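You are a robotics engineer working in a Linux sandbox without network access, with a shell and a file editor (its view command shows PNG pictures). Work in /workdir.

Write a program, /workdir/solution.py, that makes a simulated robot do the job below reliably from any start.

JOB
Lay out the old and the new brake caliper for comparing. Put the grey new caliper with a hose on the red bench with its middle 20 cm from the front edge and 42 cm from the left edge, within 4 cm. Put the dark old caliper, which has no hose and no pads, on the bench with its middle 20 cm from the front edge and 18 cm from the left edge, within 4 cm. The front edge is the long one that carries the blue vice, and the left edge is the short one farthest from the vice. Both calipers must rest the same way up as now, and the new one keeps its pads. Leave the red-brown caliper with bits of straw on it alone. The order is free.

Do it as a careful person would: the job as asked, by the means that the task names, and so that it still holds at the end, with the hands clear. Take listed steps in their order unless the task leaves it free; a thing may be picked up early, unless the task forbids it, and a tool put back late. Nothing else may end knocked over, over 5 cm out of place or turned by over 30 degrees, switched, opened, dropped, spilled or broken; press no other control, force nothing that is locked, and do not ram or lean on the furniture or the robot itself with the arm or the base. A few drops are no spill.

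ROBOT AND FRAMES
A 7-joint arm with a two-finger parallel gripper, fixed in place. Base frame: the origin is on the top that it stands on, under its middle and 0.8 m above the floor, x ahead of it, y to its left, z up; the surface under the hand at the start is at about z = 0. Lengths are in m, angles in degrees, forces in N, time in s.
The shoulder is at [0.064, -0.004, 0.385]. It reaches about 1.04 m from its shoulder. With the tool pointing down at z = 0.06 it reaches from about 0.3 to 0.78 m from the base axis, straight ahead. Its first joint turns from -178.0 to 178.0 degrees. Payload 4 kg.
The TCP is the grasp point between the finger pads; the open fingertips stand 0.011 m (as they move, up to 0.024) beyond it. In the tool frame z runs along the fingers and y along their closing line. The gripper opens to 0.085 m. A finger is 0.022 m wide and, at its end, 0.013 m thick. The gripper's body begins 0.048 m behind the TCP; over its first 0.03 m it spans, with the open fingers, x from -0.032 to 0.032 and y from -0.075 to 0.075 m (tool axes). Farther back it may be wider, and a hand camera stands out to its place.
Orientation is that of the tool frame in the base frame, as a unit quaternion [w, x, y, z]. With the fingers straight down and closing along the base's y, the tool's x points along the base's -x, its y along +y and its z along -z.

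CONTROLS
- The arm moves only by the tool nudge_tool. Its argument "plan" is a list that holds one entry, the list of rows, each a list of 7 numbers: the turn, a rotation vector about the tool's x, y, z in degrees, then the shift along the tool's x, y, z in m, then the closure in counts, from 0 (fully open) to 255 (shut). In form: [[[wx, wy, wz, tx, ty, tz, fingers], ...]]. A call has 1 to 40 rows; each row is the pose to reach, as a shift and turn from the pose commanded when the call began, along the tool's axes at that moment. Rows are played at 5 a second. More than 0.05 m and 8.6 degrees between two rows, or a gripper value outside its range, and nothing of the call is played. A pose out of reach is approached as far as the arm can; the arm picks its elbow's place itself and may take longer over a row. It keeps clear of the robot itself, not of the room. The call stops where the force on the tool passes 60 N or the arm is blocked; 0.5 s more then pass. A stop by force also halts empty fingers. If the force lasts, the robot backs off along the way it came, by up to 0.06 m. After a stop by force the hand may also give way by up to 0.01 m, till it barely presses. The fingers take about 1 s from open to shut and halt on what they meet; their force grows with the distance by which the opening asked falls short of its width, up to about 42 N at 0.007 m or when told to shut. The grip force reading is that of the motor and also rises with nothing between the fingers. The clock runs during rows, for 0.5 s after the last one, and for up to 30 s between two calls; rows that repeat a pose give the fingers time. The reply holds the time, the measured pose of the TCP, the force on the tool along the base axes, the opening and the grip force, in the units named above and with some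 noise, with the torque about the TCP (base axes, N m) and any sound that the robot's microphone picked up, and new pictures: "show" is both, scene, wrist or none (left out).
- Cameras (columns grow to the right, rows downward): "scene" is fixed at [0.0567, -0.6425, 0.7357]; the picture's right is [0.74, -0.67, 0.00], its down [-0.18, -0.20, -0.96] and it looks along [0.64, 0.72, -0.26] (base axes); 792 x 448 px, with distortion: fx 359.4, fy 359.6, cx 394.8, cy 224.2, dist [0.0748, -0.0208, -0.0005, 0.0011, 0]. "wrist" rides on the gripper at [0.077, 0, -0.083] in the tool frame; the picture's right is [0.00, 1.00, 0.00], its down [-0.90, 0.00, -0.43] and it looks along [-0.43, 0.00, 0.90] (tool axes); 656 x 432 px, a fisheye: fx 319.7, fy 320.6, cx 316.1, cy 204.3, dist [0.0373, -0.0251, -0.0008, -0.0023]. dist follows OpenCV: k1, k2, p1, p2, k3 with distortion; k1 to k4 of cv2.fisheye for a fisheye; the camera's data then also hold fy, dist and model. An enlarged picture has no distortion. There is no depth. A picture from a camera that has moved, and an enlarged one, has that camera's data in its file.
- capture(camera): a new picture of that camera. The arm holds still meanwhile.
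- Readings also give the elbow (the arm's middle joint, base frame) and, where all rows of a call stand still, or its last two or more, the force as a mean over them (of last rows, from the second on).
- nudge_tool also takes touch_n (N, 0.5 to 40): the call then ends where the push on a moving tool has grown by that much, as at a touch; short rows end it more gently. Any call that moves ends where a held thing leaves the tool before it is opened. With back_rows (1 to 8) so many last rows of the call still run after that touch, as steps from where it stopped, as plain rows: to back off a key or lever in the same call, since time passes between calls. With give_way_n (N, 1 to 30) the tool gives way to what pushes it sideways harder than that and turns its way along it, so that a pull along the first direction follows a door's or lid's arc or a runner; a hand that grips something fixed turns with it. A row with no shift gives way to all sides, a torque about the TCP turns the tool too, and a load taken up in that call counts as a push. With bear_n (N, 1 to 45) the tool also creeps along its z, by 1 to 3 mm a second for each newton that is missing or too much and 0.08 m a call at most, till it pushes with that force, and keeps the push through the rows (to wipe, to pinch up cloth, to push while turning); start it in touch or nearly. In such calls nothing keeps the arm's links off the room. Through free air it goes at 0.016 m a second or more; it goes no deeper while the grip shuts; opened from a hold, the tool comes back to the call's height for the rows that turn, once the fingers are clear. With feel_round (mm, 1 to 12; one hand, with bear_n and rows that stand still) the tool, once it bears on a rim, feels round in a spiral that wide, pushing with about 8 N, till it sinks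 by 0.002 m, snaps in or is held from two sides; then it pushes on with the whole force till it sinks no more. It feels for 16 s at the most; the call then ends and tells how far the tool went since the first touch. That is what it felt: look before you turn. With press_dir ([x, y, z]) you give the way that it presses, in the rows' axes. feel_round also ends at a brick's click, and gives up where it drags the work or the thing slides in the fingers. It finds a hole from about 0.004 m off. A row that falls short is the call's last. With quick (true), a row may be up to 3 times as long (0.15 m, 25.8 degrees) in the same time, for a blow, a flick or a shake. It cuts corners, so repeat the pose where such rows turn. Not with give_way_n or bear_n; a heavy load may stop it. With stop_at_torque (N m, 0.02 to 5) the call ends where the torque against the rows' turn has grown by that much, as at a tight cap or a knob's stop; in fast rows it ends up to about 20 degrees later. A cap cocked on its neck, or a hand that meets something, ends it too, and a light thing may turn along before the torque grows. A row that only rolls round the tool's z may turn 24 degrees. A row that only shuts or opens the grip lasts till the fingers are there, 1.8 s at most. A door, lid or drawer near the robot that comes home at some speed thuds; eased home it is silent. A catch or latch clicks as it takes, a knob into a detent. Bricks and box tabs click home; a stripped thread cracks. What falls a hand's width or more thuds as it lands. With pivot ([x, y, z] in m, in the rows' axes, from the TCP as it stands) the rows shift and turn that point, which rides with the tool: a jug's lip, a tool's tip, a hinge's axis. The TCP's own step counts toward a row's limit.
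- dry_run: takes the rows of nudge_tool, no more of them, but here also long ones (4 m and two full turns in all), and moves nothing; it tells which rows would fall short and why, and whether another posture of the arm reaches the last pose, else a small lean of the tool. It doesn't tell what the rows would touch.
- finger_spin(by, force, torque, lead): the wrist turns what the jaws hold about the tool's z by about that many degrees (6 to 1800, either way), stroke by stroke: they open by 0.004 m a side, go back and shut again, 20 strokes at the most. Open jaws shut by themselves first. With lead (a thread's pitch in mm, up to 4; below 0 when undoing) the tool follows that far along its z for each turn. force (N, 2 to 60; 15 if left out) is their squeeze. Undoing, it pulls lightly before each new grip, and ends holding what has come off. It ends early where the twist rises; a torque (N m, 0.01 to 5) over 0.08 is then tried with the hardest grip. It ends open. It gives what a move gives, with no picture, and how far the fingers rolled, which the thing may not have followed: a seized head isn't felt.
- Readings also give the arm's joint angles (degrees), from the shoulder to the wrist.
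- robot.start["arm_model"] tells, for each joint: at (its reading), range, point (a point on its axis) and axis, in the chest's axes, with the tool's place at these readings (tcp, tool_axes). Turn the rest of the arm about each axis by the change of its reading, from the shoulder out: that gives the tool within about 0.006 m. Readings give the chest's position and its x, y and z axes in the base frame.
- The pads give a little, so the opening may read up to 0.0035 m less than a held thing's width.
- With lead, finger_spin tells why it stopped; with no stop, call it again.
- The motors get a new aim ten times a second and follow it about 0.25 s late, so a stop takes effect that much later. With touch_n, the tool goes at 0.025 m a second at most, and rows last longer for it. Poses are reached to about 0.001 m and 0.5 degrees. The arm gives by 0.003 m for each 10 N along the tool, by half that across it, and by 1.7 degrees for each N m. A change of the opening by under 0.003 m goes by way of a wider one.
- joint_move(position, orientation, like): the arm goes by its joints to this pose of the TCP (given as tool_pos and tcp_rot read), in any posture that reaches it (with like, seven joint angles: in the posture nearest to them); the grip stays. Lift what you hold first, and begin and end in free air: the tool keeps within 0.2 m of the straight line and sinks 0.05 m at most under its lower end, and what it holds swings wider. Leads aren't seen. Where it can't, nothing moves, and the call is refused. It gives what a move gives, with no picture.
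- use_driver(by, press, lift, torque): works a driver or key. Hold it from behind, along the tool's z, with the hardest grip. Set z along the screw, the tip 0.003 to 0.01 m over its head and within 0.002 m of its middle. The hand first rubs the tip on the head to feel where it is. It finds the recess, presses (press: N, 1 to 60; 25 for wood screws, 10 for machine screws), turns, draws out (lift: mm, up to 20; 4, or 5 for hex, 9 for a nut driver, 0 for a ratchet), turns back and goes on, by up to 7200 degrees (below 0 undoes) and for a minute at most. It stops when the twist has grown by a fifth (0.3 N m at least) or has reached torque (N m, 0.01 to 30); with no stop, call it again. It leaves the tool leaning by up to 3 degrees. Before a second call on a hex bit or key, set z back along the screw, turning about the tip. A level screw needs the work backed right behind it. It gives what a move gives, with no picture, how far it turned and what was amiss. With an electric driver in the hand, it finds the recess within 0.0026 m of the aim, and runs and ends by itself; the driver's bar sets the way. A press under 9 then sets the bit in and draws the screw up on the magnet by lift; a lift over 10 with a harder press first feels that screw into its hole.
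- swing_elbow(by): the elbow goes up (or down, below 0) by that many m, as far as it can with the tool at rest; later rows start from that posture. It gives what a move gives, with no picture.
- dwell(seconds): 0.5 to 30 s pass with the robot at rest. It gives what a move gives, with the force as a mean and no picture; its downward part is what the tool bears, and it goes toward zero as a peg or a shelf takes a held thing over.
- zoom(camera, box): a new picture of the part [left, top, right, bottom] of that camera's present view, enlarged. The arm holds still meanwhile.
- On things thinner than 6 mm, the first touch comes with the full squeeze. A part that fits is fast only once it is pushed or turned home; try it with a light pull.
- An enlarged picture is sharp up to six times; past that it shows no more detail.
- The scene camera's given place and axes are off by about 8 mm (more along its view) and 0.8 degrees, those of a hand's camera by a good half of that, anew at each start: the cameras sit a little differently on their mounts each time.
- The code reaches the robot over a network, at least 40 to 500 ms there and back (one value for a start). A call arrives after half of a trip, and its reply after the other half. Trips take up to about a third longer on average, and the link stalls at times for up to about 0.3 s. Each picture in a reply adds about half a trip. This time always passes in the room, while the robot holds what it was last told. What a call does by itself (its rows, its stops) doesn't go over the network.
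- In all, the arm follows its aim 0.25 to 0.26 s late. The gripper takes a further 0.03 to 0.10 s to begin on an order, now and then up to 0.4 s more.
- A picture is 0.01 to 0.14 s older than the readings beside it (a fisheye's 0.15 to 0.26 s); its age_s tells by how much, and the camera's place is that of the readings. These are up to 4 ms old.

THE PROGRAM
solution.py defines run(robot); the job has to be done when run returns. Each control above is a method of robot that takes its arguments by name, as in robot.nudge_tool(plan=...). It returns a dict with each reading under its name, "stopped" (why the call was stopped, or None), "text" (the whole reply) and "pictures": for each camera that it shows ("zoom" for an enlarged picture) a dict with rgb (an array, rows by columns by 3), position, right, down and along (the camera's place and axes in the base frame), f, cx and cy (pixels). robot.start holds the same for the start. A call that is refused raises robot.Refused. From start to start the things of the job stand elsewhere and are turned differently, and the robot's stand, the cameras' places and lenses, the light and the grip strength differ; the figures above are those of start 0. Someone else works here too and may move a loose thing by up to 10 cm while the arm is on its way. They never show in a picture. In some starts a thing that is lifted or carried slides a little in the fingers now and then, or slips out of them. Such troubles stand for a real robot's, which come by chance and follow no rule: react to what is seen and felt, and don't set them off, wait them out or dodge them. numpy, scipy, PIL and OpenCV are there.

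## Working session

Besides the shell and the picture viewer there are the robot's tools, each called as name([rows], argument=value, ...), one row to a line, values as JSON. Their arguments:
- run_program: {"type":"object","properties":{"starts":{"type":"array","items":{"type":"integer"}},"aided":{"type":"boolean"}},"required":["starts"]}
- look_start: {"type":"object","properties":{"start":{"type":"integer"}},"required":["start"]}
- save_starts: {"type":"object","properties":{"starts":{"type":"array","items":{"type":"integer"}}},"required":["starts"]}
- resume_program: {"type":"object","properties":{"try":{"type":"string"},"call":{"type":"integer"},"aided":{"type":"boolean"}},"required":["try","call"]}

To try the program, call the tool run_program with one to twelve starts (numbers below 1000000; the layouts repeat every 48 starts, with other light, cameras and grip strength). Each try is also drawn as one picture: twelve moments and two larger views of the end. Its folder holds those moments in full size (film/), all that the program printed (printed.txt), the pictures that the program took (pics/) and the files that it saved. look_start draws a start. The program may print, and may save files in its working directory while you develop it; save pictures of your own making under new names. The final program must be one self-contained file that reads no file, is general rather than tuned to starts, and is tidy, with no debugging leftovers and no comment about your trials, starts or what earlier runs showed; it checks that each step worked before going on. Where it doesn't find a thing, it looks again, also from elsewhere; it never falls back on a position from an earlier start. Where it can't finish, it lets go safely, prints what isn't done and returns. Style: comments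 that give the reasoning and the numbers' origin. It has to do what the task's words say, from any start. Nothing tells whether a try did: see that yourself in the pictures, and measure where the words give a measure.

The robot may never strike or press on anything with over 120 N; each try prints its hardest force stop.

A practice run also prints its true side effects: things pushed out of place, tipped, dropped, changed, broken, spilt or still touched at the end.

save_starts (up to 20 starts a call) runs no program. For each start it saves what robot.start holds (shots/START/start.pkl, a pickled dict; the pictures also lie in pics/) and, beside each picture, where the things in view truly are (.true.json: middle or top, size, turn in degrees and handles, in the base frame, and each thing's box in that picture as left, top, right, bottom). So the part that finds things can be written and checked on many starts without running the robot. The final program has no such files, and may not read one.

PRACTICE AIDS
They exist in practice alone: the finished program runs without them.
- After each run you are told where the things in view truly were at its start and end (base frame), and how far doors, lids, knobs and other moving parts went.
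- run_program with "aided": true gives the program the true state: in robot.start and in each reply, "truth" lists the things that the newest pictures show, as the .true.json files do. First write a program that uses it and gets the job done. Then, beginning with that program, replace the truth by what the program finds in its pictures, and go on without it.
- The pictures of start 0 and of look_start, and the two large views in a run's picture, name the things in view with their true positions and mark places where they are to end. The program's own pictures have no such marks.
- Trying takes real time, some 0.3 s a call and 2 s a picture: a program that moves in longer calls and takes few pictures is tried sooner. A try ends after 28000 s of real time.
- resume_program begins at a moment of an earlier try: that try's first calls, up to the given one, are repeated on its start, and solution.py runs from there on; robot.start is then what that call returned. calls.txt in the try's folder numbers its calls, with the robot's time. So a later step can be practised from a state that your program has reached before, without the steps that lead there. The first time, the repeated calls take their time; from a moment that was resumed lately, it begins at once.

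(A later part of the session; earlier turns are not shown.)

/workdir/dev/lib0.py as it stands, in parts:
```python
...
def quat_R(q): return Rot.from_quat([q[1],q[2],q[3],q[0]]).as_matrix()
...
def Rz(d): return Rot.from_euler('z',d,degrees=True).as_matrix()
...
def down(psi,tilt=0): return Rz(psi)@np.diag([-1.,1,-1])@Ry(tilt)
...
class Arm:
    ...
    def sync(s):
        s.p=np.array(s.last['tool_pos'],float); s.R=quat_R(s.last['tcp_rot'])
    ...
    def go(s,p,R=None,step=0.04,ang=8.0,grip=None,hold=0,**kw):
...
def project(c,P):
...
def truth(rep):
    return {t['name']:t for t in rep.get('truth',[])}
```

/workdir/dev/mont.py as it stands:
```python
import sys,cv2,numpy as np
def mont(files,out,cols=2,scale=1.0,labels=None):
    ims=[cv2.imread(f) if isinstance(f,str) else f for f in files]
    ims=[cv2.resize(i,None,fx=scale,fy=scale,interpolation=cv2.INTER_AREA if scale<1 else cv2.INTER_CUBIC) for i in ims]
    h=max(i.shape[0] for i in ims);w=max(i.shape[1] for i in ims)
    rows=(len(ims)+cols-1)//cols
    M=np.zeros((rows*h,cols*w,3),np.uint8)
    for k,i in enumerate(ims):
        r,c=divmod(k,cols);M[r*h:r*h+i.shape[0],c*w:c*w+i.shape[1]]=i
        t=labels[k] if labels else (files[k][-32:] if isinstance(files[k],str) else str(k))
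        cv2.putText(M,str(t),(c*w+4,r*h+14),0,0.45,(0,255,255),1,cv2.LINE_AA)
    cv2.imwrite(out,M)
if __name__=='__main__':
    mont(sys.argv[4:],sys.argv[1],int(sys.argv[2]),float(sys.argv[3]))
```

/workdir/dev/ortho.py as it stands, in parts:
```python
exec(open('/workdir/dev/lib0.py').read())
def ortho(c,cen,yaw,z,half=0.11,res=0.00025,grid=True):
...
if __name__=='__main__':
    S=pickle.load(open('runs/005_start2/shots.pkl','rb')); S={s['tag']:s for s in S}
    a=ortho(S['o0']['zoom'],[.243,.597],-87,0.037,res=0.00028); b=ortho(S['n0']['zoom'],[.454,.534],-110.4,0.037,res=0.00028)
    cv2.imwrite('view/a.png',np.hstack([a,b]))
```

run_program(starts=[6,9], aided=true)

```text
start 6: the program ran to its end; ended at 15 s after 22 calls; force stops 0; side effects: none; picture: runs/007_start6/film.png
truly, at the start (base frame, m): grey-brown brake caliper middle [0.454, 0.484, 0.036], turned -110.0 degrees; red workbench top top [0.23, -0.2, 0.0], turned -90.0 degrees; old dirty brake caliper middle [0.225, 0.551, 0.036], turned 87.0 degrees; red charger clamp middle [0.593, 0.452, 0.235], turned 25.0 degrees; red clamp lever middle [0.59, 0.451, 0.208], turned to 5.7 degrees (shut 0.0, open 24.0); black charger clamp middle [0.447, 0.346, 0.012], turned 56.0 degrees; black clamp lever middle [0.47, 0.329, 0.012], turned to -0.0 degrees (shut 0.0, open 24.0); red clamp lead middle [0.439, 0.284, -0.009]; hose fitting middle [0.522, 0.456, 0.061], turned to 0.0 degrees (shut 0.0, open 10.0); brake hose middle [0.531, 0.464, 0.071], turned to 0.1 degrees (shut 0.0, open 50.0); brake hose middle [0.542, 0.47, 0.08], turned to -0.0 degrees (shut 0.0, open 50.0); brake hose middle [0.555, 0.473, 0.088], turned to 0.1 degrees (shut 0.0, open 50.0); brake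 hose middle [0.568, 0.476, 0.095], turned to -0.0 degrees (shut 0.0, open 50.0); clean new inner brake pad middle [0.436, 0.491, 0.041], turned -110.0 degrees; car battery middle [0.535, 0.085, 0.096], turned -90.0 degrees; clean new outer brake pad middle [0.392, 0.507, 0.041], turned -110.0 degrees
truly, at the end (base frame, m): grey-brown brake caliper middle [0.454, 0.484, 0.036], turned -110.0 degrees; red workbench top top [0.23, -0.2, 0.0], turned -90.0 degrees; old dirty brake caliper middle [0.225, 0.551, 0.036], turned 87.0 degrees; old dirty brake caliper bleed screw middle [0.155, 0.577, 0.039], turned to 0.0 degrees (shut 0.0, open 90.0); old dirty brake caliper right sleeve middle [0.203, 0.601, 0.035], slid to 0.0 (shut 0.0, open 0.058); old dirty brake caliper piston middle [0.226, 0.55, 0.037], slid to 0.0084 (shut 0.0, open 0.016); old dirty brake caliper left sleeve middle [0.197, 0.503, 0.035], slid to 0.0 (shut 0.0, open 0.058); spray button middle [0.391, 0.623, 0.214], slid to -0.0 (shut 0.0, open 0.003); brake cleaner can middle [0.391, 0.623, 0.103], turned -160.0 degrees; clean new outer brake pad middle [0.392, 0.507, 0.041], turned -110.0 degrees; clean new inner brake pad middle [0.436, 0.491, 0.041], turned -110.0 degrees; grassy new outer brake pad middle [0.469, 0.643, 0.041], turned -101.0 degrees; grassy new inner brake pad middle [0.516, 0.633, 0.041], turned -101.0 degrees; hose fitting middle [0.522, 0.456, 0.061], turned to 0.0 degrees (shut 0.0, open 10.0); black charger clamp middle [0.447, 0.346, 0.012], turned 56.0 degrees; red-brown brake caliper middle [0.535, 0.63, 0.036], turned -101.0 degrees
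truly, parts that move: red clamp lever turns from 0 (shut) to 24 (open) degrees: 5.7 at the start, 5.7 to 5.7 on the way, 5.7 at the end; black clamp lever turns from 0 (shut) to 24 (open) degrees: -0 at the start, -0 to -0 on the way, -0 at the end; hose fitting turns from 0 (shut) to 10 (open) degrees: 0 at the start, 0 to 0 on the way, 0 at the end; brake hose turns from 0 (shut) to 50 (open) degrees: 0.1 at the start, 0.1 to 0.1 on the way, 0.1 at the end; brake hose turns from 0 (shut) to 50 (open) degrees: -0 at the start, -0 to -0 on the way, -0 at the end; brake hose turns from 0 (shut) to 50 (open) degrees: 0.1 at the start, 0.1 to 0.1 on the way, 0.1 at the end; brake hose turns from 0 (shut) to 50 (open) degrees: -0 at the start, -0 to -0 on the way, -0 at the end; old dirty brake caliper left sleeve slides from 0 (shut) to 58 (open) mm: 0 at the start, 0 to 0 on the way, 0 at the end

start 9: the program ran to its end; ended at 13 s after 22 calls; force stops 0; side effects: none; picture: runs/007_start9/film.png
truly, at the start (base frame, m): grey-brown brake caliper middle [0.455, 0.534, 0.036], turned -111.0 degrees; red workbench top top [0.23, -0.15, 0.0], turned -90.0 degrees; old dirty brake caliper middle [0.158, 0.576, 0.036], turned 4.0 degrees; old dirty brake caliper piston middle [0.158, 0.575, 0.037], slid to 0.0084 (shut 0.0, open 0.016); spray button middle [0.391, 0.673, 0.214], slid to -0.0 (shut 0.0, open 0.003); clean new outer brake pad middle [0.392, 0.557, 0.041], turned -111.0 degrees; brake cleaner can middle [0.391, 0.673, 0.103], turned -160.0 degrees; clean new inner brake pad middle [0.437, 0.541, 0.041], turned -111.0 degrees
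truly, at the end (base frame, m): grey-brown brake caliper middle [0.455, 0.534, 0.036], turned -111.0 degrees; red workbench top top [0.23, -0.15, 0.0], turned -90.0 degrees; old dirty brake caliper middle [0.158, 0.576, 0.036], turned 4.0 degrees; old dirty brake caliper left sleeve middle [0.108, 0.597, 0.035], slid to 0.0 (shut 0.0, open 0.058); old dirty brake caliper piston middle [0.158, 0.575, 0.037], slid to 0.0084 (shut 0.0, open 0.016); old dirty brake caliper bleed screw middle [0.175, 0.648, 0.039], turned to 0.0 degrees (shut 0.0, open 90.0); old dirty brake caliper right sleeve middle [0.205, 0.605, 0.035], slid to 0.0 (shut 0.0, open 0.058); spray button middle [0.391, 0.673, 0.214], slid to -0.0 (shut 0.0, open 0.003); brake cleaner can middle [0.391, 0.673, 0.103], turned -160.0 degrees; clean new outer brake pad middle [0.392, 0.557, 0.041], turned -111.0 degrees; clean new inner brake pad middle [0.437, 0.541, 0.041], turned -111.0 degrees
truly, parts that move: old dirty brake caliper piston slides from 0 (shut) to 16 (open) mm: 8.4 at the start, 8.4 to 8.4 on the way, 8.4 at the end; spray button slides from 0 (shut) to 3 (open) mm: -0 at the start, -0 to -0 on the way, -0 at the end; black clamp lever turns from 0 (shut) to 24 (open) degrees: -0 at the start, -0 to -0 on the way, -0 at the end; hose fitting turns from 0 (shut) to 10 (open) degrees: 0 at the start, 0 to 0 on the way, 0 at the end; brake hose turns from 0 (shut) to 50 (open) degrees: 0.1 at the start, 0.1 to 0.1 on the way, 0.1 at the end; brake hose turns from 0 (shut) to 50 (open) degrees: 0.1 at the start, 0.1 to 0.1 on the way, 0.1 at the end; brake hose turns from 0 (shut) to 50 (open) degrees: -0 at the start, -0 to -0 on the way, -0 at the end; red clamp lever turns from 0 (shut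) to 24 (open) degrees: 5.7 at the start, 5.7 to 5.7 on the way, 5.7 at the end
```

```bash
cd /workdir; cat > dev/elev.py <<'E'
exec(open('/workdir/dev/lib0.py').read())
import sys; sys.path.insert(0,'dev')
from mont import mont
def plane(c,cen,yaw,o,ux,uy,rx,ry,res=0.00025):
    gx=np.arange(rx[0],rx[1],res); gy=np.arange(ry[1],ry[0],-res)
    X,Y=np.meshgrid(gx,gy); P=(np.array(o)+X[...,None]*np.array(ux)+Y[...,None]*np.array(uy))@Rz(yaw).T+[cen[0],cen[1],0]
    u=project(c,P).astype(np.float32)
    im=cv2.remap(c['rgb'],u[...,0],u[...,1],cv2.INTER_CUBIC)[...,::-1].copy()
    im=(255*(im/255.)**0.7).astype(np.uint8)
    ov=im.copy()
    for k in range(-15,16):
        p=int((k*0.01-rx[0])/res); q=int((ry[1]-k*0.01)/res)
        cv2.line(ov,(p,0),(p,2000),(0,255,0) if k%5 else (0,255,255),1);cv2.line(ov,(0,q),(2000,q),(0,255,0) if k%5 else (0,255,255),1)
        cv2.putText(im,str(k),(p-5,12),0,.4,(0,0,0),1);cv2.putText(im,str(k),(2,q+4),0,.4,(0,0,0),1)
    return cv2.addWeighted(im,.8,ov,.2,0)
if __name__=='__main__':
    A=pickle.load(open('runs/007_start6/shots.pkl','rb'));B=pickle.load(open('runs/007_start9/shots.pkl','rb'));C=pickle.load(open('runs/005_start2/shots.pkl','rb'))
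    rx=(-.1,.1);ry=(-.02,.1)
    ims=[plane(A[3]['zoom'],[.225,.551],87,[0,.06,0],[1,0,0],[0,0,1],rx,ry),
     plane(A[4]['zoom'],[.225,.551],87,[0,.06,0],[1,0,0],[0,0,1],rx,ry),
     plane(B[3]['zoom'],[.158,.576],4,[-.03,0,0],[0,1,0],[0,0,1],rx,ry),
     plane(C[3]['zoom'],[.243,.597],-87,[0,-.072,0],[1,0,0],[0,0,1],rx,ry)]
    mont(ims,'view/a.png',2,1,['','','',''])
E
python3 dev/elev.py
```

```text
(no output)
```

View /workdir/view/a.png

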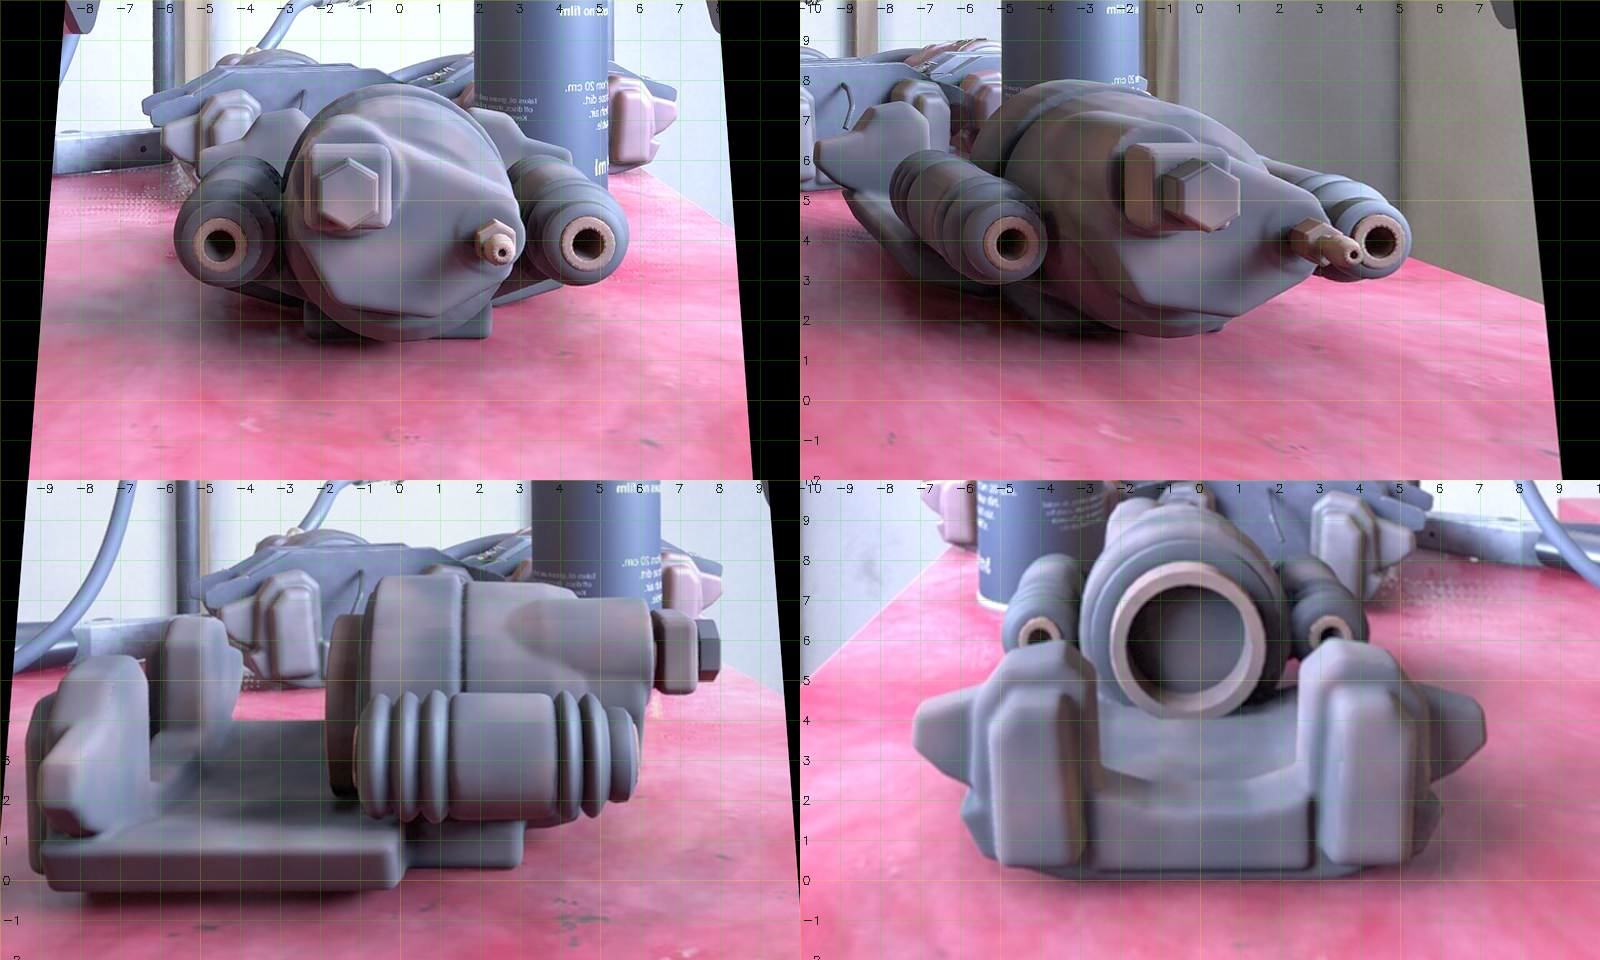

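```bash
cd /workdir; cat >> dev/lib0.py <<'E'
def brief(a,t=''):
    l=a.last
    print(t,'z %.4f'%l['tool_pos'][2],'e',np.round((np.array(l['tool_pos'])-a.p)*1000,1).tolist(),'F',l['ft_force'],'T',l['ft_torque'],'w',l['width'],'g',l['gripper_force'])
def cnt(w): return int(np.clip(round((0.0853-w)/0.000335),0,255))
E
cat > dev/exp4.py <<'E'
def run(robot):
    a=Arm(robot); T=truth(robot.start); N='old dirty brake caliper'
    t=T[N]; c=np.array(t['centre']); th=t['yaw']
    def G(y,z,x=0): return np.array([c[0],c[1],0])+Rz(th)@[x,y,z]
    def upd():
        nonlocal c,th
        t=truth(robot.capture(camera='scene'))[N]; print(t['centre'],t['yaw'],t['tilt'],t['foot_top_z']); c=np.array(t['centre']); th=t['yaw']
    a.go(G(-.07,0.14,.041),down(th),grip=cnt(.045))
    a.go(G(-.07,0.065,.041),touch_n=6,step=.01); brief(a,'at')
    a.go(a.p,grip=255,hold=6); brief(a,'shut')
    for k in range(7):
        a.go(a.p-[0,0,.003],hold=3); brief(a,'push')
    a.go(a.p,grip=cnt(.045),hold=4); a.go(G(-.07,0.052,.041),hold=2,step=.01); a.go(a.p,grip=255,hold=6,show='wrist'); brief(a,'shut')
    for k in range(8):
        a.go(a.p+[0,0,.004],hold=3); brief(a,'lift')
    upd0=truth(robot.capture(camera='scene'))[N]; print(upd0)
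    a.go(a.p-[0,0,.030],hold=3,step=.005); brief(a,'down')
    for k in range(5):
        a.go(a.p+Rz(th)@[0,-.006,0],hold=2,step=.003); brief(a,'drag')
    a.go(a.p,grip=cnt(.045),hold=4); a.go(a.p+[0,0,.08]); upd()
    a.go(G(.028,0.12),down(th+90),grip=cnt(.074))
    a.go(G(.028,0.04),touch_n=6,step=.01); brief(a,'touch')
    a.go(a.p-[0,0,.006],hold=3); brief(a,'press')
    a.go(a.p,grip=255,hold=6); brief(a,'shut')
    for k in range(12):
        a.go(a.p+[0,0,.0015],hold=3); brief(a,'lift')
    a.go(a.p,grip=0,hold=4); a.go(a.p+[0,0,.08]); upd()
E
cat dev/lib0.py dev/exp4.py > solution.py
```

```text
(no output)
```

run_program(starts=[2], aided=true)

```text
start 2: the program ran to its end; ended at 81 s after 50 calls; force stops 0; side effects: none; picture: runs/008_start2/film.png
truly, at the start (base frame, m): grey-brown brake caliper middle [0.454, 0.534, 0.036], turned -110.0 degrees; red workbench top top [0.23, -0.15, 0.0], turned -90.0 degrees; old dirty brake caliper middle [0.243, 0.597, 0.036], turned -87.0 degrees; spray button middle [0.391, 0.673, 0.214], slid to -0.0 (shut 0.0, open 0.003); old dirty brake caliper piston middle [0.242, 0.597, 0.037], slid to 0.0084 (shut 0.0, open 0.016); old dirty brake caliper bleed screw middle [0.315, 0.579, 0.039], turned to 0.0 degrees (shut 0.0, open 90.0); brake cleaner can middle [0.391, 0.673, 0.103], turned -160.0 degrees; clean new outer brake pad middle [0.392, 0.557, 0.041], turned -110.0 degrees; clean new inner brake pad middle [0.436, 0.541, 0.041], turned -110.0 degrees
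truly, at the end (base frame, m): grey-brown brake caliper middle [0.454, 0.534, 0.036], turned -110.0 degrees; red workbench top top [0.23, -0.15, 0.0], turned -90.0 degrees; old dirty brake caliper middle [0.223, 0.596, 0.036], turned -88.0 degrees; old dirty brake caliper piston middle [0.222, 0.596, 0.037], slid to 0.0084 (shut 0.0, open 0.016); old dirty brake caliper bleed screw middle [0.295, 0.577, 0.039], turned to 0.0 degrees (shut 0.0, open 90.0); old dirty brake caliper right sleeve middle [0.25, 0.548, 0.035], slid to 0.0 (shut 0.0, open 0.058); old dirty brake caliper left sleeve middle [0.246, 0.646, 0.035], slid to 0.0 (shut 0.0, open 0.058); brake cleaner can middle [0.391, 0.673, 0.103], turned -160.0 degrees; spray button middle [0.391, 0.673, 0.214], slid to -0.0 (shut 0.0, open 0.003); clean new outer brake pad middle [0.392, 0.557, 0.041], turned -110.0 degrees; clean new inner brake pad middle [0.436, 0.541, 0.041], turned -110.0 degrees; grassy new outer brake pad middle [0.469, 0.693, 0.041], turned -101.0 degrees; hose fitting middle [0.522, 0.506, 0.061], turned to 0.0 degrees (shut 0.0, open 10.0); grassy new inner brake pad middle [0.516, 0.683, 0.041], turned -101.0 degrees; brake hose middle [0.531, 0.514, 0.071], turned to 0.1 degrees (shut 0.0, open 50.0); grey-brown brake caliper bleed screw middle [0.529, 0.53, 0.039], turned to 0.0 degrees (shut 0.0, open 90.0)
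truly, parts that move: spray button slides from 0 (shut) to 3 (open) mm: -0 at the start, -0 to -0 on the way, -0 at the end; old dirty brake caliper piston slides from 0 (shut) to 16 (open) mm: 8.4 at the start, 8.4 to 8.4 on the way, 8.4 at the end; old dirty brake caliper bleed screw turns from 0 (shut) to 90 (open) degrees: 0 at the start, 0 to 0 on the way, 0 at the end; hose fitting turns from 0 (shut) to 10 (open) degrees: 0 at the start, 0 to 0 on the way, 0 at the end; brake hose turns from 0 (shut) to 50 (open) degrees: 0.1 at the start, 0.1 to 0.1 on the way, 0.1 at the end; black clamp lever turns from 0 (shut) to 24 (open) degrees: -0 at the start, -0 to -0 on the way, -0 at the end; grey-brown brake caliper bleed screw turns from 0 (shut) to 90 (open) degrees: 0 at the start, 0 to 0 on the way, 0 at the end; brake hose turns from 0 (shut) to 50 (open) degrees: -0 at the start, -0 to -0 on the way, -0 at the end
9] w 0.0224 g 27.7
lift z 0.0780 e [0.9, -0.7, -2.0] F [1.4, 2.4, -16.9] T [-0.2, 0.63, 0.09] w 0.0229 g 27.9
lift z 0.0835 e [0.3, -0.2, -0.5] F [2.0, 2.7, -16.0] T [-0.12, 0.57, 0.07] w 0.0229 g 28.0
{'name': 'old dirty brake caliper', 'centre': [0.243, 0.597, 0.046], 'size': [0.151, 0.166, 0.073], 'yaw': -85.0, 'tilt': 13, 'foot_top_z': [-0.014, 0.106]}
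down z 0.0580 e [-0.2, -0.3, 4.0] F [-2.1, -2.4, -3.9] T [0.16, -0.02, -0.17] w 0.0206 g 28.2
drag z 0.0581 e [5.5, 0.1, 4.1] F [6.2, 0.0, -5.8] T [-0.01, -0.04, -0.08] w 0.0206 g 27.4
drag z 0.0585 e [5.2, -0.1, 4.5] F [6.4, 1.4, -6.5] T [0.21, -0.15, -0.28] w 0.0206 g 27.9
drag z 0.0586 e [6.7, 0.5, 4.6] F [7.1, 0.4, -2.8] T [-0.14, 0.01, -0.47] w 0.0206 g 27.9
drag z 0.0588 e [6.9, 0.6, 4.8] F [6.9, -0.7, -2.9] T [0.2, -0.18, -0.35] w 0.0206 g 28.3
drag z 0.0588 e [5.6, 1.2, 4.8] F [6.4, -1.3, -0.3] T [-0.2, 0.17, -0.4] w 0.0206 g 27.7
[0.223, 0.595, 0.036] -88.0 0 [0.0, 0.073]
STOP stopped in row 7: the force on the tool changed by as much as was asked; the commanded pose now lies on the row's line, as far along as the tool got
touch z 0.0636 e [0.0, 0.0, 0.0] F [0.1, -1.4, 2.1] T [0.03, 0.04, 0.01] w 0.0739 g 0.0
press z 0.0633 e [0.1, 1.5, 5.7] F [-1.5, -1.4, 9.0] T [-0.13, 0.08, 0.02] w 0.0753 g 2.8
shut z 0.0656 e [0.6, -0.2, 8.0] F [-2.2, -7.1, 14.1] T [0.1, -0.04, -0.01] w 0.0613 g 27.3
lift z 0.0657 e [0.6, -0.2, 6.6] F [-1.8, -5.9, 11.0] T [0.06, 0.03, -0.02] w 0.0613 g 27.4
lift z 0.0657 e [0.6, -0.1, 5.1] F [-1.7, -3.3, 9.6] T [-0.03, 0.13, 0.02] w 0.0613 g 27.7
lift z 0.0658 e [0.6, -0.1, 3.7] F [-0.6, -0.8, 6.9] T [-0.01, 0.03, 0.04] w 0.0613 g 26.5
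lift z 0.0675 e [0.6, 0.0, 3.9] F [-0.6, -0.8, 4.5] T [-0.03, 0.0, 0.02] w 0.0601 g 23.2
lift z 0.0677 e [0.6, 0.1, 2.6] F [0.0, -1.5, 5.3] T [-0.05, 0.03, 0.03] w 0.0597 g 23.6
lift z 0.0705 e [0.6, 0.1, 3.9] F [0.7, -2.7, 6.5] T [-0.08, -0.01, 0.02] w 0.0572 g 26.7
lift z 0.0708 e [0.6, 0.1, 2.7] F [-0.7, -2.0, 4.7] T [-0.04, 0.01, 0.02] w 0.0566 g 25.5
lift z 0.0731 e [0.7, 0.4, 3.5] F [-1.7, -2.6, 6.2] T [0.0, 0.04, 0.03] w 0.0553 g 26.8
lift z 0.0736 e [0.7, 0.4, 2.5] F [-1.3, -0.9, 4.6] T [-0.02, 0.06, -0.06] w 0.0547 g 25.4
lift z 0.0754 e [1.0, 0.0, 2.8] F [-1.0, 0.3, 5.5] T [-0.05, 0.02, -0.06] w 0.0532 g 26.6
lift z 0.0855 e [1.7, 0.8, 11.4] F [-1.7, -6.9, 20.5] T [-0.32, 0.15, -0.22] w 0.0384 g 23.3
lift z 0.0936 e [3.5, 1.3, 18.0] F [-2.5, -10.1, 27.8] T [-0.39, 0.14, 0.05] w 0.0051 g 7.1
[0.223, 0.596, 0.036] -88.0 0 [0.0, 0.073]
```

```bash
cd /workdir; head -18 runs/008_start2/printed.txt
```

```text
at z 0.0648 e [0.2, 0.2, -0.2] F [0.5, 0.1, -0.4] T [0.01, 0.02, 0.0] w 0.0452 g 0.1
shut z 0.0653 e [-2.7, 0.2, 0.3] F [-3.2, -1.3, 0.5] T [-0.01, -0.07, 0.09] w 0.0209 g 27.9
push z 0.0653 e [-2.7, 0.2, 3.3] F [-2.4, -2.7, 5.5] T [-0.22, 0.1, 0.0] w 0.0209 g 27.7
push z 0.0653 e [-2.7, 0.2, 6.3] F [-3.2, -6.4, 11.1] T [-0.08, 0.05, 0.06] w 0.0209 g 27.6
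push z 0.0653 e [-2.7, 0.3, 9.3] F [-2.9, -7.6, 16.8] T [-0.17, 0.08, 0.05] w 0.0209 g 28.1
push z 0.0638 e [-2.6, 0.8, 10.8] F [-4.3, -6.6, 19.3] T [-0.15, 0.15, 0.01] w 0.0209 g 27.5
push z 0.0617 e [-2.9, 1.3, 11.7] F [-3.8, -7.4, 20.2] T [-0.17, 0.14, -0.02] w 0.0209 g 28.2
push z 0.0585 e [-2.2, 2.5, 11.5] F [-4.6, -4.8, 19.9] T [-0.07, 0.15, -0.05] w 0.0209 g 27.7
push z 0.0558 e [-2.6, 3.2, 11.8] F [-4.5, -2.9, 20.7] T [-0.09, 0.18, -0.09] w 0.0209 g 27.5
shut z 0.0522 e [-2.4, -0.2, 0.2] F [-2.4, 0.1, 1.7] T [-0.26, 0.06, -0.04] w 0.0209 g 27.7
lift z 0.0522 e [-2.2, -0.5, -3.8] F [-3.2, 0.2, -3.7] T [-0.12, 0.1, -0.04] w 0.0209 g 27.4
lift z 0.0544 e [-0.6, -1.3, -5.6] F [-0.8, 1.4, -12.1] T [-0.01, 0.36, 0.19] w 0.0209 g 27.9
lift z 0.0570 e [0.4, -0.9, -7.0] F [0.8, 3.4, -15.5] T [-0.21, 0.72, 0.29] w 0.0211 g 27.4
lift z 0.0603 e [0.5, -2.0, -7.7] F [0.5, 2.9, -16.1] T [-0.21, 0.74, 0.22] w 0.0217 g 27.8
lift z 0.0648 e [1.2, -2.4, -7.2] F [1.6, 3.0, -17.0] T [-0.25, 0.75, 0.16] w 0.0224 g 28.0
lift z 0.0736 e [-0.4, -2.3, -2.4] F [0.8, 1.7, -14.6] T [-0.23, 0.63, 0.09] w 0.0224 g 27.7
lift z 0.0780 e [0.9, -0.7, -2.0] F [1.4, 2.4, -16.9] T [-0.2, 0.63, 0.09] w 0.0229 g 27.9
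lift z 0.0835 e [0.3, -0.2, -0.5] F [2.0, 2.7, -16.0] T [-0.12, 0.57, 0.07] w 0.0229 g 28.0
```

```bash
cd /workdir; cat > dev/exp5.py <<'E'
def run(robot):
    a=Arm(robot); T=truth(robot.start); N='grey-brown brake caliper'
    t=T[N]; c=np.array(t['centre']); th=t['yaw']
    def G(y,z,x=0): return np.array([c[0],c[1],0])+Rz(th)@[x,y,z]
    def upd():
        nonlocal c,th
        t=truth(robot.capture(camera='wrist'))[N]; print(t['centre'],t['yaw'],t['tilt'],t['foot_top_z']); c=np.array(t['centre']); th=t['yaw']
    a.go(G(-.03,0.30),down(th+90),grip=cnt(.076),show='both')
    a.go(G(-.03,0.2),show='both',touch_n=4); brief(a,'at')
    a.go(G(-.03,0.11),show='both',touch_n=4); brief(a,'at')
    a.go(G(.006,0.10),show='both',touch_n=4); brief(a,'at')
    a.go(G(.006,0.04),touch_n=6,step=.01); brief(a,'touch')
    a.go(a.p-[0,0,.004],hold=3); brief(a,'press')
    a.go(a.p,grip=255,hold=6,show='both'); brief(a,'shut')
    for k in range(12):
        a.go(a.p+[0,0,.003],hold=3); brief(a,'lift')
        if a.last['width']<0.055: break
    upd()
    a.go(G(.006,0.066),step=.005,touch_n=25);a.go(a.p,grip=cnt(.076),hold=4); a.go(a.p+[0,0,.04]); upd()
E
cat dev/lib0.py dev/exp5.py > solution.py
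```

```text
(no output)
```

run_program(starts=[3], aided=true)

```text
start 3: the program ran to its end; ended at 38 s after 17 calls; force stops 0; side effects: none; picture: runs/009_start3/film.png
truly, at the start (base frame, m): grey-brown brake caliper middle [0.454, 0.534, 0.036], turned -110.0 degrees; red workbench top top [0.23, -0.15, 0.0], turned -90.0 degrees; old dirty brake caliper middle [0.136, 0.588, 0.036], turned -22.0 degrees; old dirty brake caliper piston middle [0.136, 0.588, 0.037], slid to 0.0084 (shut 0.0, open 0.016); old dirty brake caliper bleed screw middle [0.184, 0.646, 0.039], turned to 0.0 degrees (shut 0.0, open 90.0); brake cleaner can middle [0.391, 0.673, 0.103], turned -160.0 degrees; clean new outer brake pad middle [0.392, 0.557, 0.041], turned -110.0 degrees; clean new inner brake pad middle [0.436, 0.541, 0.041], turned -110.0 degrees; old dirty brake caliper left sleeve middle [0.101, 0.63, 0.035], slid to 0.0 (shut 0.0, open 0.058); red charger clamp middle [0.593, 0.502, 0.235], turned 25.0 degrees; red clamp lever middle [0.59, 0.501, 0.208], turned to 5.7 degrees (shut 0.0, open 24.0); black charger clamp middle [0.447, 0.396, 0.012], turned 56.0 degrees; hose fitting middle [0.522, 0.506, 0.061], turned to 0.0 degrees (shut 0.0, open 10.0); brake hose middle [0.531, 0.514, 0.071], turned to 0.1 degrees (shut 0.0, open 50.0); brake hose middle [0.542, 0.52, 0.08], turned to -0.0 degrees (shut 0.0, open 50.0); brake hose middle [0.555, 0.523, 0.088], turned to 0.1 degrees (shut 0.0, open 50.0)
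truly, at the end (base frame, m): grey-brown brake caliper middle [0.455, 0.535, 0.036], turned -110.0 degrees; red workbench top top [0.23, -0.15, 0.0], turned -90.0 degrees; old dirty brake caliper middle [0.136, 0.588, 0.036], turned -22.0 degrees; brake hose middle [0.532, 0.515, 0.071], turned to 0.7 degrees (shut 0.0, open 50.0); brake hose middle [0.542, 0.521, 0.08], turned to -0.2 degrees (shut 0.0, open 50.0); clean new inner brake pad middle [0.437, 0.541, 0.041], turned -110.0 degrees; hose fitting middle [0.522, 0.508, 0.061], turned to 0.0 degrees (shut 0.0, open 10.0); brake hose middle [0.555, 0.525, 0.088], turned to 0.6 degrees (shut 0.0, open 50.0); clean new outer brake pad middle [0.392, 0.558, 0.041], turned -110.0 degrees; brake hose middle [0.569, 0.528, 0.095], turned to -0.1 degrees (shut 0.0, open 50.0); grey-brown brake caliper bleed screw middle [0.529, 0.531, 0.039], turned to 0.0 degrees (shut 0.0, open 90.0); brake hose middle [0.582, 0.532, 0.101], turned to 0.5 degrees (shut 0.0, open 50.0); red clamp lever middle [0.59, 0.501, 0.208], turned to 5.7 degrees (shut 0.0, open 24.0); brake hose middle [0.619, 0.563, 0.111], turned to -0.1 degrees (shut 0.0, open 50.0); brake cleaner can middle [0.391, 0.673, 0.103], turned -160.0 degrees; red charger clamp middle [0.593, 0.502, 0.235], turned 25.0 degrees
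truly, parts that move: old dirty brake caliper piston slides from 0 (shut) to 16 (open) mm: 8.4 at the start, 8.4 to 8.4 on the way, 8.4 at the end; old dirty brake caliper bleed screw turns from 0 (shut) to 90 (open) degrees: 0 at the start, 0 to 0 on the way, 0 at the end; old dirty brake caliper left sleeve slides from 0 (shut) to 58 (open) mm: 0 at the start, 0 to 0 on the way, 0 at the end; red clamp lever turns from 0 (shut) to 24 (open) degrees: 5.7 at the start, 5.7 to 5.7 on the way, 5.7 at the end; hose fitting turns from 0 (shut) to 10 (open) degrees: 0 at the start, 0 to 0 on the way, 0 at the end; brake hose turns from 0 (shut) to 50 (open) degrees: 0.1 at the start, 0.1 to 0.3 on the way, 0.3 at the end; brake hose turns from 0 (shut) to 50 (open) degrees: -0 at the start, -0.2 to -0 on the way, -0.2 at the end; brake hose turns from 0 (shut) to 50 (open) degrees: 0.1 at the start, 0.1 to 0.1 on the way, 0.1 at the end
at z 0.2008 e [1.0, 0.3, 0.8] F [-0.4, -0.6, 0.7] T [-0.02, 0.0, 0.03] w 0.0764 g 0.1
at z 0.1105 e [-0.3, 0.3, 0.5] F [-0.5, 0.4, 0.2] T [0.0, 0.02, -0.05] w 0.0764 g 0.0
at z 0.1014 e [-0.0, 0.6, 1.4] F [-0.4, -0.7, -0.1] T [0.0, 0.02, 0.01] w 0.0764 g 0.0
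STOP stopped in row 5: the force on the tool changed by as much as was asked; the commanded pose now lies on the row's line, as far along as the tool got
touch z 0.0632 e [0.0, 0.0, 0.0] F [-0.4, -0.1, 2.0] T [0.0, -0.01, 0.0] w 0.0764 g 0.1
press z 0.0631 e [0.0, 0.1, 3.9] F [-2.3, -0.6, 5.4] T [-0.07, 0.05, -0.04] w 0.0764 g 1.3
shut z 0.0659 e [0.0, -0.8, 6.7] F [-4.6, -4.2, 11.3] T [-0.14, 0.03, -0.23] w 0.0657 g 38.3
lift z 0.0681 e [0.4, -0.7, 5.9] F [-2.9, -4.1, 9.8] T [-0.1, 0.08, -0.26] w 0.0641 g 38.4
lift z 0.0717 e [0.7, -0.6, 6.5] F [-3.2, -4.2, 12.4] T [-0.09, 0.09, -0.27] w 0.0615 g 39.1
lift z 0.0745 e [0.8, -0.7, 6.3] F [-2.8, -2.7, 9.7] T [-0.09, 0.07, -0.04] w 0.0589 g 37.5
lift z 0.0756 e [0.8, -0.6, 4.4] F [-2.3, -4.4, 9.5] T [-0.14, 0.12, -0.05] w 0.0576 g 33.6
lift z 0.0930 e [2.3, -0.7, 18.8] F [-6.5, -12.4, 29.0] T [-0.29, 0.3, -0.07] w 0.0261 g 17.9
[0.455, 0.535, 0.036] -110.0 0 [0.0, 0.073]
STOP stopped in row 2: the held thing left the tool; the commanded pose is now the measured one
[0.455, 0.535, 0.036] -110.0 0 [0.0, 0.073]
```

```bash
cd /workdir; cat > dev/exp6.py <<'E'
def run(robot):
    a=Arm(robot); T=truth(robot.start); N='old dirty brake caliper'
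    t=T[N]; c=np.array(t['centre']); th=t['yaw']
    def G(y,z,x=0): return np.array([c[0],c[1],0])+Rz(th)@[x,y,z]
    def upd(tag):
        nonlocal c,th
        t=truth(robot.capture(camera='wrist'))[N]; c=np.array(t['centre']); th=t['yaw']
        R=quat_R(a.last['tcp_rot']); psi=np.degrees(np.arctan2(-R[1,0],-R[0,0])); l=a.last
        print(tag,'tcp in caliper',np.round(1000*Rz(-th)@(np.array(l['tool_pos'])-[c[0],c[1],0])).tolist(),'dyaw %.0f'%((psi-th-90+180)%360-180),'tilt',t['tilt'],'F',np.round(Rz(-th)@l['ft_force']).tolist(),'Tz',l['ft_torque'][2],'w',l['width'],l['gripper_force'])
    for press,g in ((.005,255),(.002,cnt(.059))):
        a.go(G(.031,0.11),down(th+90),grip=cnt(.076))
        a.go(G(.031,0.04),touch_n=6,step=.01)
        a.go(a.p-[0,0,press],grip=g,hold=6); upd('shut')
        for d in ([0,-.03],[0,-.03],[0,-.03],[.03,0],[.03,0],[-.06,0],[0,.02],[0,.02]):
            a.go(a.p+Rz(th)@[*d,0],step=.006,hold=2); upd(str(d))
        for r in (20,-20):
            a.go(a.p,Rz(r)@a.R,ang=3,hold=2); upd('turn')
        a.go(a.p,grip=cnt(.076),hold=4); a.go(a.p+[0,0,.05]); upd('up')
E
cat dev/lib0.py dev/exp6.py > solution.py
```

```text
(no output)
```

run_program(starts=[2], aided=true)

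```text
start 2: the program ran to its end; ended at 66 s after 54 calls; force stops 0; side effects: none; picture: runs/010_start2/film.png
truly, at the start (base frame, m): grey-brown brake caliper middle [0.454, 0.534, 0.036], turned -110.0 degrees; red workbench top top [0.23, -0.15, 0.0], turned -90.0 degrees; old dirty brake caliper middle [0.243, 0.597, 0.036], turned -87.0 degrees; spray button middle [0.391, 0.673, 0.214], slid to -0.0 (shut 0.0, open 0.003); old dirty brake caliper piston middle [0.242, 0.597, 0.037], slid to 0.0084 (shut 0.0, open 0.016); old dirty brake caliper bleed screw middle [0.315, 0.579, 0.039], turned to 0.0 degrees (shut 0.0, open 90.0); brake cleaner can middle [0.391, 0.673, 0.103], turned -160.0 degrees; clean new outer brake pad middle [0.392, 0.557, 0.041], turned -110.0 degrees; clean new inner brake pad middle [0.436, 0.541, 0.041], turned -110.0 degrees
truly, at the end (base frame, m): grey-brown brake caliper middle [0.454, 0.534, 0.036], turned -110.0 degrees; red workbench top top [0.23, -0.15, 0.0], turned -90.0 degrees; old dirty brake caliper middle [0.118, 0.588, 0.036], turned -80.0 degrees; old dirty brake caliper bleed screw middle [0.192, 0.579, 0.039], turned to 0.0 degrees (shut 0.0, open 90.0); old dirty brake caliper piston middle [0.117, 0.588, 0.037], slid to 0.0084 (shut 0.0, open 0.016); old dirty brake caliper left sleeve middle [0.134, 0.64, 0.035], slid to -0.0 (shut 0.0, open 0.058); old dirty brake caliper right sleeve middle [0.151, 0.544, 0.035], slid to -0.0 (shut 0.0, open 0.058); brake cleaner can middle [0.391, 0.673, 0.103], turned -160.0 degrees; clean new outer brake pad middle [0.392, 0.557, 0.041], turned -110.0 degrees; spray button middle [0.391, 0.673, 0.214], slid to -0.0 (shut 0.0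, open 0.003); clean new inner brake pad middle [0.436, 0.541, 0.041], turned -110.0 degrees; grassy new outer brake pad middle [0.469, 0.693, 0.041], turned -101.0 degrees; black charger clamp middle [0.447, 0.396, 0.012], turned 56.0 degrees; grassy new inner brake pad middle [0.516, 0.683, 0.041], turned -101.0 degrees; hose fitting middle [0.522, 0.506, 0.061], turned to 0.0 degrees (shut 0.0, open 10.0); brake hose middle [0.531, 0.514, 0.071], turned to 0.1 degrees (shut 0.0, open 50.0)
truly, parts that move: spray button slides from 0 (shut) to 3 (open) mm: -0 at the start, -0 to -0 on the way, -0 at the end; old dirty brake caliper piston slides from 0 (shut) to 16 (open) mm: 8.4 at the start, 8.4 to 8.4 on the way, 8.4 at the end; old dirty brake caliper bleed screw turns from 0 (shut) to 90 (open) degrees: 0 at the start, 0 to 0 on the way, 0 at the end; hose fitting turns from 0 (shut) to 10 (open) degrees: 0 at the start, 0 to 0 on the way, 0 at the end; brake hose turns from 0 (shut) to 50 (open) degrees: 0.1 at the start, 0.1 to 0.1 on the way, 0.1 at the end; grey-brown brake caliper bleed screw turns from 0 (shut) to 90 (open) degrees: 0 at the start, 0 to 0 on the way, 0 at the end; brake hose turns from 0 (shut) to 50 (open) degrees: -0 at the start, -0 to -0 on the way, -0 at the end; brake hose turns from 0 (shut) to 50 (open) degrees: 0.1 at the start, 0.1 to 0.1 on the way, 0.1 at the end
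liper [0.0, 29.0, 68.0] dyaw -0 tilt 0 F [1.0, 13.0, 10.0] Tz 0.05 w 0.0596 26.7
[0, -0.03] tcp in caliper [0.0, 28.0, 70.0] dyaw -0 tilt 0 F [1.0, 10.0, 14.0] Tz -0.03 w 0.0579 23.1
[0, -0.03] tcp in caliper [0.0, 27.0, 70.0] dyaw -0 tilt 0 F [-1.0, 15.0, 15.0] Tz -0.05 w 0.0577 27.1
[0.03, 0] tcp in caliper [1.0, 28.0, 72.0] dyaw -0 tilt 0 F [-12.0, 2.0, 12.0] Tz -0.17 w 0.0566 24.8
[0.03, 0] tcp in caliper [1.0, 27.0, 73.0] dyaw -0 tilt 0 F [-13.0, -0.0, 16.0] Tz 0.0 w 0.0557 27.5
[-0.06, 0] tcp in caliper [-1.0, 28.0, 72.0] dyaw -0 tilt 0 F [11.0, -1.0, 23.0] Tz 0.08 w 0.0556 27.5
[0, 0.02] tcp in caliper [-0.0, 28.0, 72.0] dyaw -0 tilt 0 F [9.0, -15.0, 25.0] Tz -0.01 w 0.0556 27.6
[0, 0.02] tcp in caliper [0.0, 29.0, 73.0] dyaw 0 tilt 0 F [2.0, -12.0, 22.0] Tz -0.1 w 0.0555 27.7
turn tcp in caliper [1.0, 30.0, 75.0] dyaw 2 tilt 0 F [-1.0, -2.0, 22.0] Tz -0.71 w 0.0542 23.5
turn tcp in caliper [0.0, 31.0, 76.0] dyaw -4 tilt 0 F [3.0, -2.0, 25.0] Tz 0.73 w 0.0542 24.5
up tcp in caliper [6.0, 28.0, 106.0] dyaw -5 tilt 0 F [-0.0, 1.0, -0.0] Tz -0.05 w 0.0764 0.0
STOP stopped in row 6: the force on the tool changed by as much as was asked; the commanded pose now lies on the row's line, as far along as the tool got
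shut tcp in caliper [-0.0, 32.0, 66.0] dyaw 0 tilt 0 F [-0.0, -1.0, 6.0] Tz 0.05 w 0.0617 11.0
[0, -0.03] tcp in caliper [-0.0, 27.0, 67.0] dyaw 0 tilt 0 F [1.0, 9.0, 6.0] Tz -0.03 w 0.0605 4.4
[0, -0.03] tcp in caliper [-0.0, 27.0, 67.0] dyaw 0 tilt 0 F [1.0, 8.0, 7.0] Tz -0.03 w 0.0605 4.3
[0, -0.03] tcp in caliper [-0.0, 27.0, 67.0] dyaw 0 tilt 0 F [-0.0, 7.0, 8.0] Tz -0.01 w 0.0605 5.2
[0.03, 0] tcp in caliper [1.0, 28.0, 68.0] dyaw 1 tilt 0 F [-8.0, 0.0, 5.0] Tz -0.18 w 0.0605 7.4
[0.03, 0] tcp in caliper [1.0, 29.0, 68.0] dyaw 3 tilt 0 F [-7.0, 0.0, 6.0] Tz -0.2 w 0.0609 8.1
[-0.06, 0] tcp in caliper [-0.0, 31.0, 66.0] dyaw -1 tilt 0 F [9.0, 0.0, 12.0] Tz 0.25 w 0.0609 8.3
[0, 0.02] tcp in caliper [0.0, 40.0, 66.0] dyaw -2 tilt 0 F [4.0, -6.0, 9.0] Tz 0.14 w 0.061 9.7
[0, 0.02] tcp in caliper [0.0, 57.0, 66.0] dyaw -2 tilt 0 F [2.0, -6.0, 9.0] Tz 0.05 w 0.0605 8.9
turn tcp in caliper [-4.0, 61.0, 68.0] dyaw 18 tilt 0 F [-4.0, -1.0, 9.0] Tz -0.22 w 0.0602 6.3
STOP stopped in row 5: the held thing left the tool; the commanded pose is now the measured one
turn tcp in caliper [-3.0, 62.0, 68.0] dyaw 10 tilt 0 F [-1.0, -0.0, 2.0] Tz -0.03 w 0.0589 1.4
up tcp in caliper [-1.0, 63.0, 117.0] dyaw 10 tilt 0 F [-1.0, -0.0, 1.0] Tz -0.02 w 0.0762 0.1
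```

```bash
cd /workdir; grep -v STOP $(ls -d runs/* | tail -1)/printed.txt | head -8
```

```text
shut tcp in caliper [0.0, 31.0, 65.0] dyaw 0 tilt 0 F [6.0, -1.0, 13.0] Tz 0.03 w 0.0615 27.7
[0, -0.03] tcp in caliper [0.0, 29.0, 68.0] dyaw -0 tilt 0 F [1.0, 13.0, 10.0] Tz 0.05 w 0.0596 26.7
[0, -0.03] tcp in caliper [0.0, 28.0, 70.0] dyaw -0 tilt 0 F [1.0, 10.0, 14.0] Tz -0.03 w 0.0579 23.1
[0, -0.03] tcp in caliper [0.0, 27.0, 70.0] dyaw -0 tilt 0 F [-1.0, 15.0, 15.0] Tz -0.05 w 0.0577 27.1
[0.03, 0] tcp in caliper [1.0, 28.0, 72.0] dyaw -0 tilt 0 F [-12.0, 2.0, 12.0] Tz -0.17 w 0.0566 24.8
[0.03, 0] tcp in caliper [1.0, 27.0, 73.0] dyaw -0 tilt 0 F [-13.0, -0.0, 16.0] Tz 0.0 w 0.0557 27.5
[-0.06, 0] tcp in caliper [-1.0, 28.0, 72.0] dyaw -0 tilt 0 F [11.0, -1.0, 23.0] Tz 0.08 w 0.0556 27.5
[0, 0.02] tcp in caliper [-0.0, 28.0, 72.0] dyaw -0 tilt 0 F [9.0, -15.0, 25.0] Tz -0.01 w 0.0556 27.6
```

```bash
cd /workdir; cat >> dev/lib0.py <<'E'
def wrap(a): return (a+180)%360-180
def yaw_of(R): return np.degrees(np.arctan2(R[1,1],R[0,1]))-90
def az(p): return np.degrees(np.arctan2(p[1],p[0]))
def j7_at(a,p,psi):
    return wrap(a.last['joint angles'][6]+psi-yaw_of(a.R)-wrap(az(p)-az(a.p)))
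def travel(a,p,psi,tilt=0,**kw):
    p=np.array(p,float); p0=a.p.copy(); psi0=yaw_of(a.R); daz=wrap(az(p)-az(p0))
    d=j7_at(a,p,psi)-a.last['joint angles'][6]+daz
    t0=Rot.from_matrix(down(psi0).T@a.R).as_rotvec(degrees=True)[1]
    n=int(max(1,np.ceil((abs(d)+abs(tilt-t0))/8),np.ceil((np.linalg.norm(p-p0)*1.3)/.04)))
    r0,r1=np.hypot(*p0[:2]),np.hypot(*p[:2]); way=[]
    for k in range(1,n+1):
        s=k/n; r=r0+(r1-r0)*s; b=np.radians(az(p0)+daz*s)
        way.append((np.array([r*np.cos(b),r*np.sin(b),p0[2]+(p[2]-p0[2])*s]),down(psi0+d*s,t0+(tilt-t0)*s)))
    for i in range(0,n,20):
        w=way[i:i+20]
        rows=[[*map(float,Rot.from_matrix(a.R.T@R).as_rotvec(degrees=True)),*map(float,a.R.T@(q-a.p)),a.grip] for q,R in w]
        last=i+20>=n
        a.last=a.r.nudge_tool(plan=[rows+[rows[-1]]*(2 if last else 0)],**(kw if last else {}))
        if a.last['stopped']: print('STOP',a.last['stopped']); a.sync(); return a.last
        a.p,a.R=w[-1]
    return a.last
E
cat > dev/exp7.py <<'E'
def run(robot):
    a=Arm(robot); T=truth(robot.start); NEW='grey-brown brake caliper'; OLD='old dirty brake caliper'
    # bench frame from the new caliper's start pose (practice only)
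    n=T[NEW]; rot=round((n['yaw']+110.4)/45)*45; o=np.array(n['centre'])*[1,1,0]-Rz(rot)@[.4545,.534,0]
    B=lambda x,y:o+Rz(rot)@[x,y,0]
    seen={}
    def note(rep,tag):
        for k,t in truth(rep).items():
            if 'size' in t and 'centre' in t and 'pad' not in k:
                if k in seen and np.linalg.norm(np.subtract(seen[k]['centre'],t['centre']))>0.004:
                    f=lambda t:(np.round(Rz(-rot)@(np.array(t['centre'])-o),3).tolist(),wrap(t['yaw']-rot),t['tilt'])
                    print('MOVED',tag,'t',a.last['time'],k,f(seen[k]),f(t))
                seen[k]=t
    note(robot.start,'start')
    for N,goal in ((OLD,B(.05,.57)),(NEW,B(.05,.33))):
      for attempt in range(4):
        t=seen[N]; c=np.array(t['centre'])*[1,1,0]; th=t['yaw']
        if np.linalg.norm(c-goal)<.012: break
        G=lambda y,z,x=0:c+Rz(th)@[x,y,z]
        psi=th+90
        if N==OLD and abs(j7_at(a,c,psi))>125: psi+=180
        a.go([*a.p[:2],max(a.p[2],.3)])
        note(travel(a,G(0,.30),psi,show='both'),'over')
        if np.linalg.norm(np.array(seen[N]['centre'])[:2]-c[:2])>.004: continue
        note(a.go(G(0,.12),grip=cnt(.076),show='wrist'),'low')
        if np.linalg.norm(np.array(seen[N]['centre'])[:2]-c[:2])>.004: continue
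        a.go(G(.032,.09))
        note(a.go(G(.032,.05),touch_n=6,step=.01,show='wrist'),'seat')
        if np.linalg.norm(np.array(seen[N]['centre'])[:2]-c[:2])>.004: a.go(a.p+[0,0,.2]); continue
        def upd(tag):
            t=truth(a.last)[N]; seen[N]=t; note(a.last,tag); c=np.array(t['centre']); th=t['yaw']; l=a.last
            print(N[:3],tag,'tcp',np.round(1000*Rz(-th)@(np.array(l['tool_pos'])-[c[0],c[1],0])).tolist(),'dyaw %.0f'%((yaw_of(quat_R(l['tcp_rot']))-th)%180-90),'tilt',t['tilt'],'F',np.round(Rz(-th)@l['ft_force']).tolist(),'Tz',l['ft_torque'][2],'w',l['width'],l['gripper_force'],'j7',l['joint angles'][6])
        a.go(a.p-[0,0,.007],grip=cnt(.056),hold=5,show='wrist'); upd('shut')
        way=[(goal,0)]
        if N==NEW: way=[(c+Rz(rot)@[-.05,-.015,0],0),(B(.24,.50),0),(goal,20)]
        z=a.p[2]
        for q,turn in way:
            th2=th+turn; p=q+Rz(th2)@[0,.029,z]
            a.go(p,down(psi+turn),step=.008,ang=2,hold=1,show='wrist'); upd('drag')
        a.go(a.p,grip=cnt(.076),hold=4); note(a.go(a.p+[0,0,.24],show='both'),'up')
        print('miss',np.round(1000*(np.array(seen[N]['centre'])-goal))[:2])
E
cat dev/lib0.py dev/exp7.py > solution.py
```

```text
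(no output)
```

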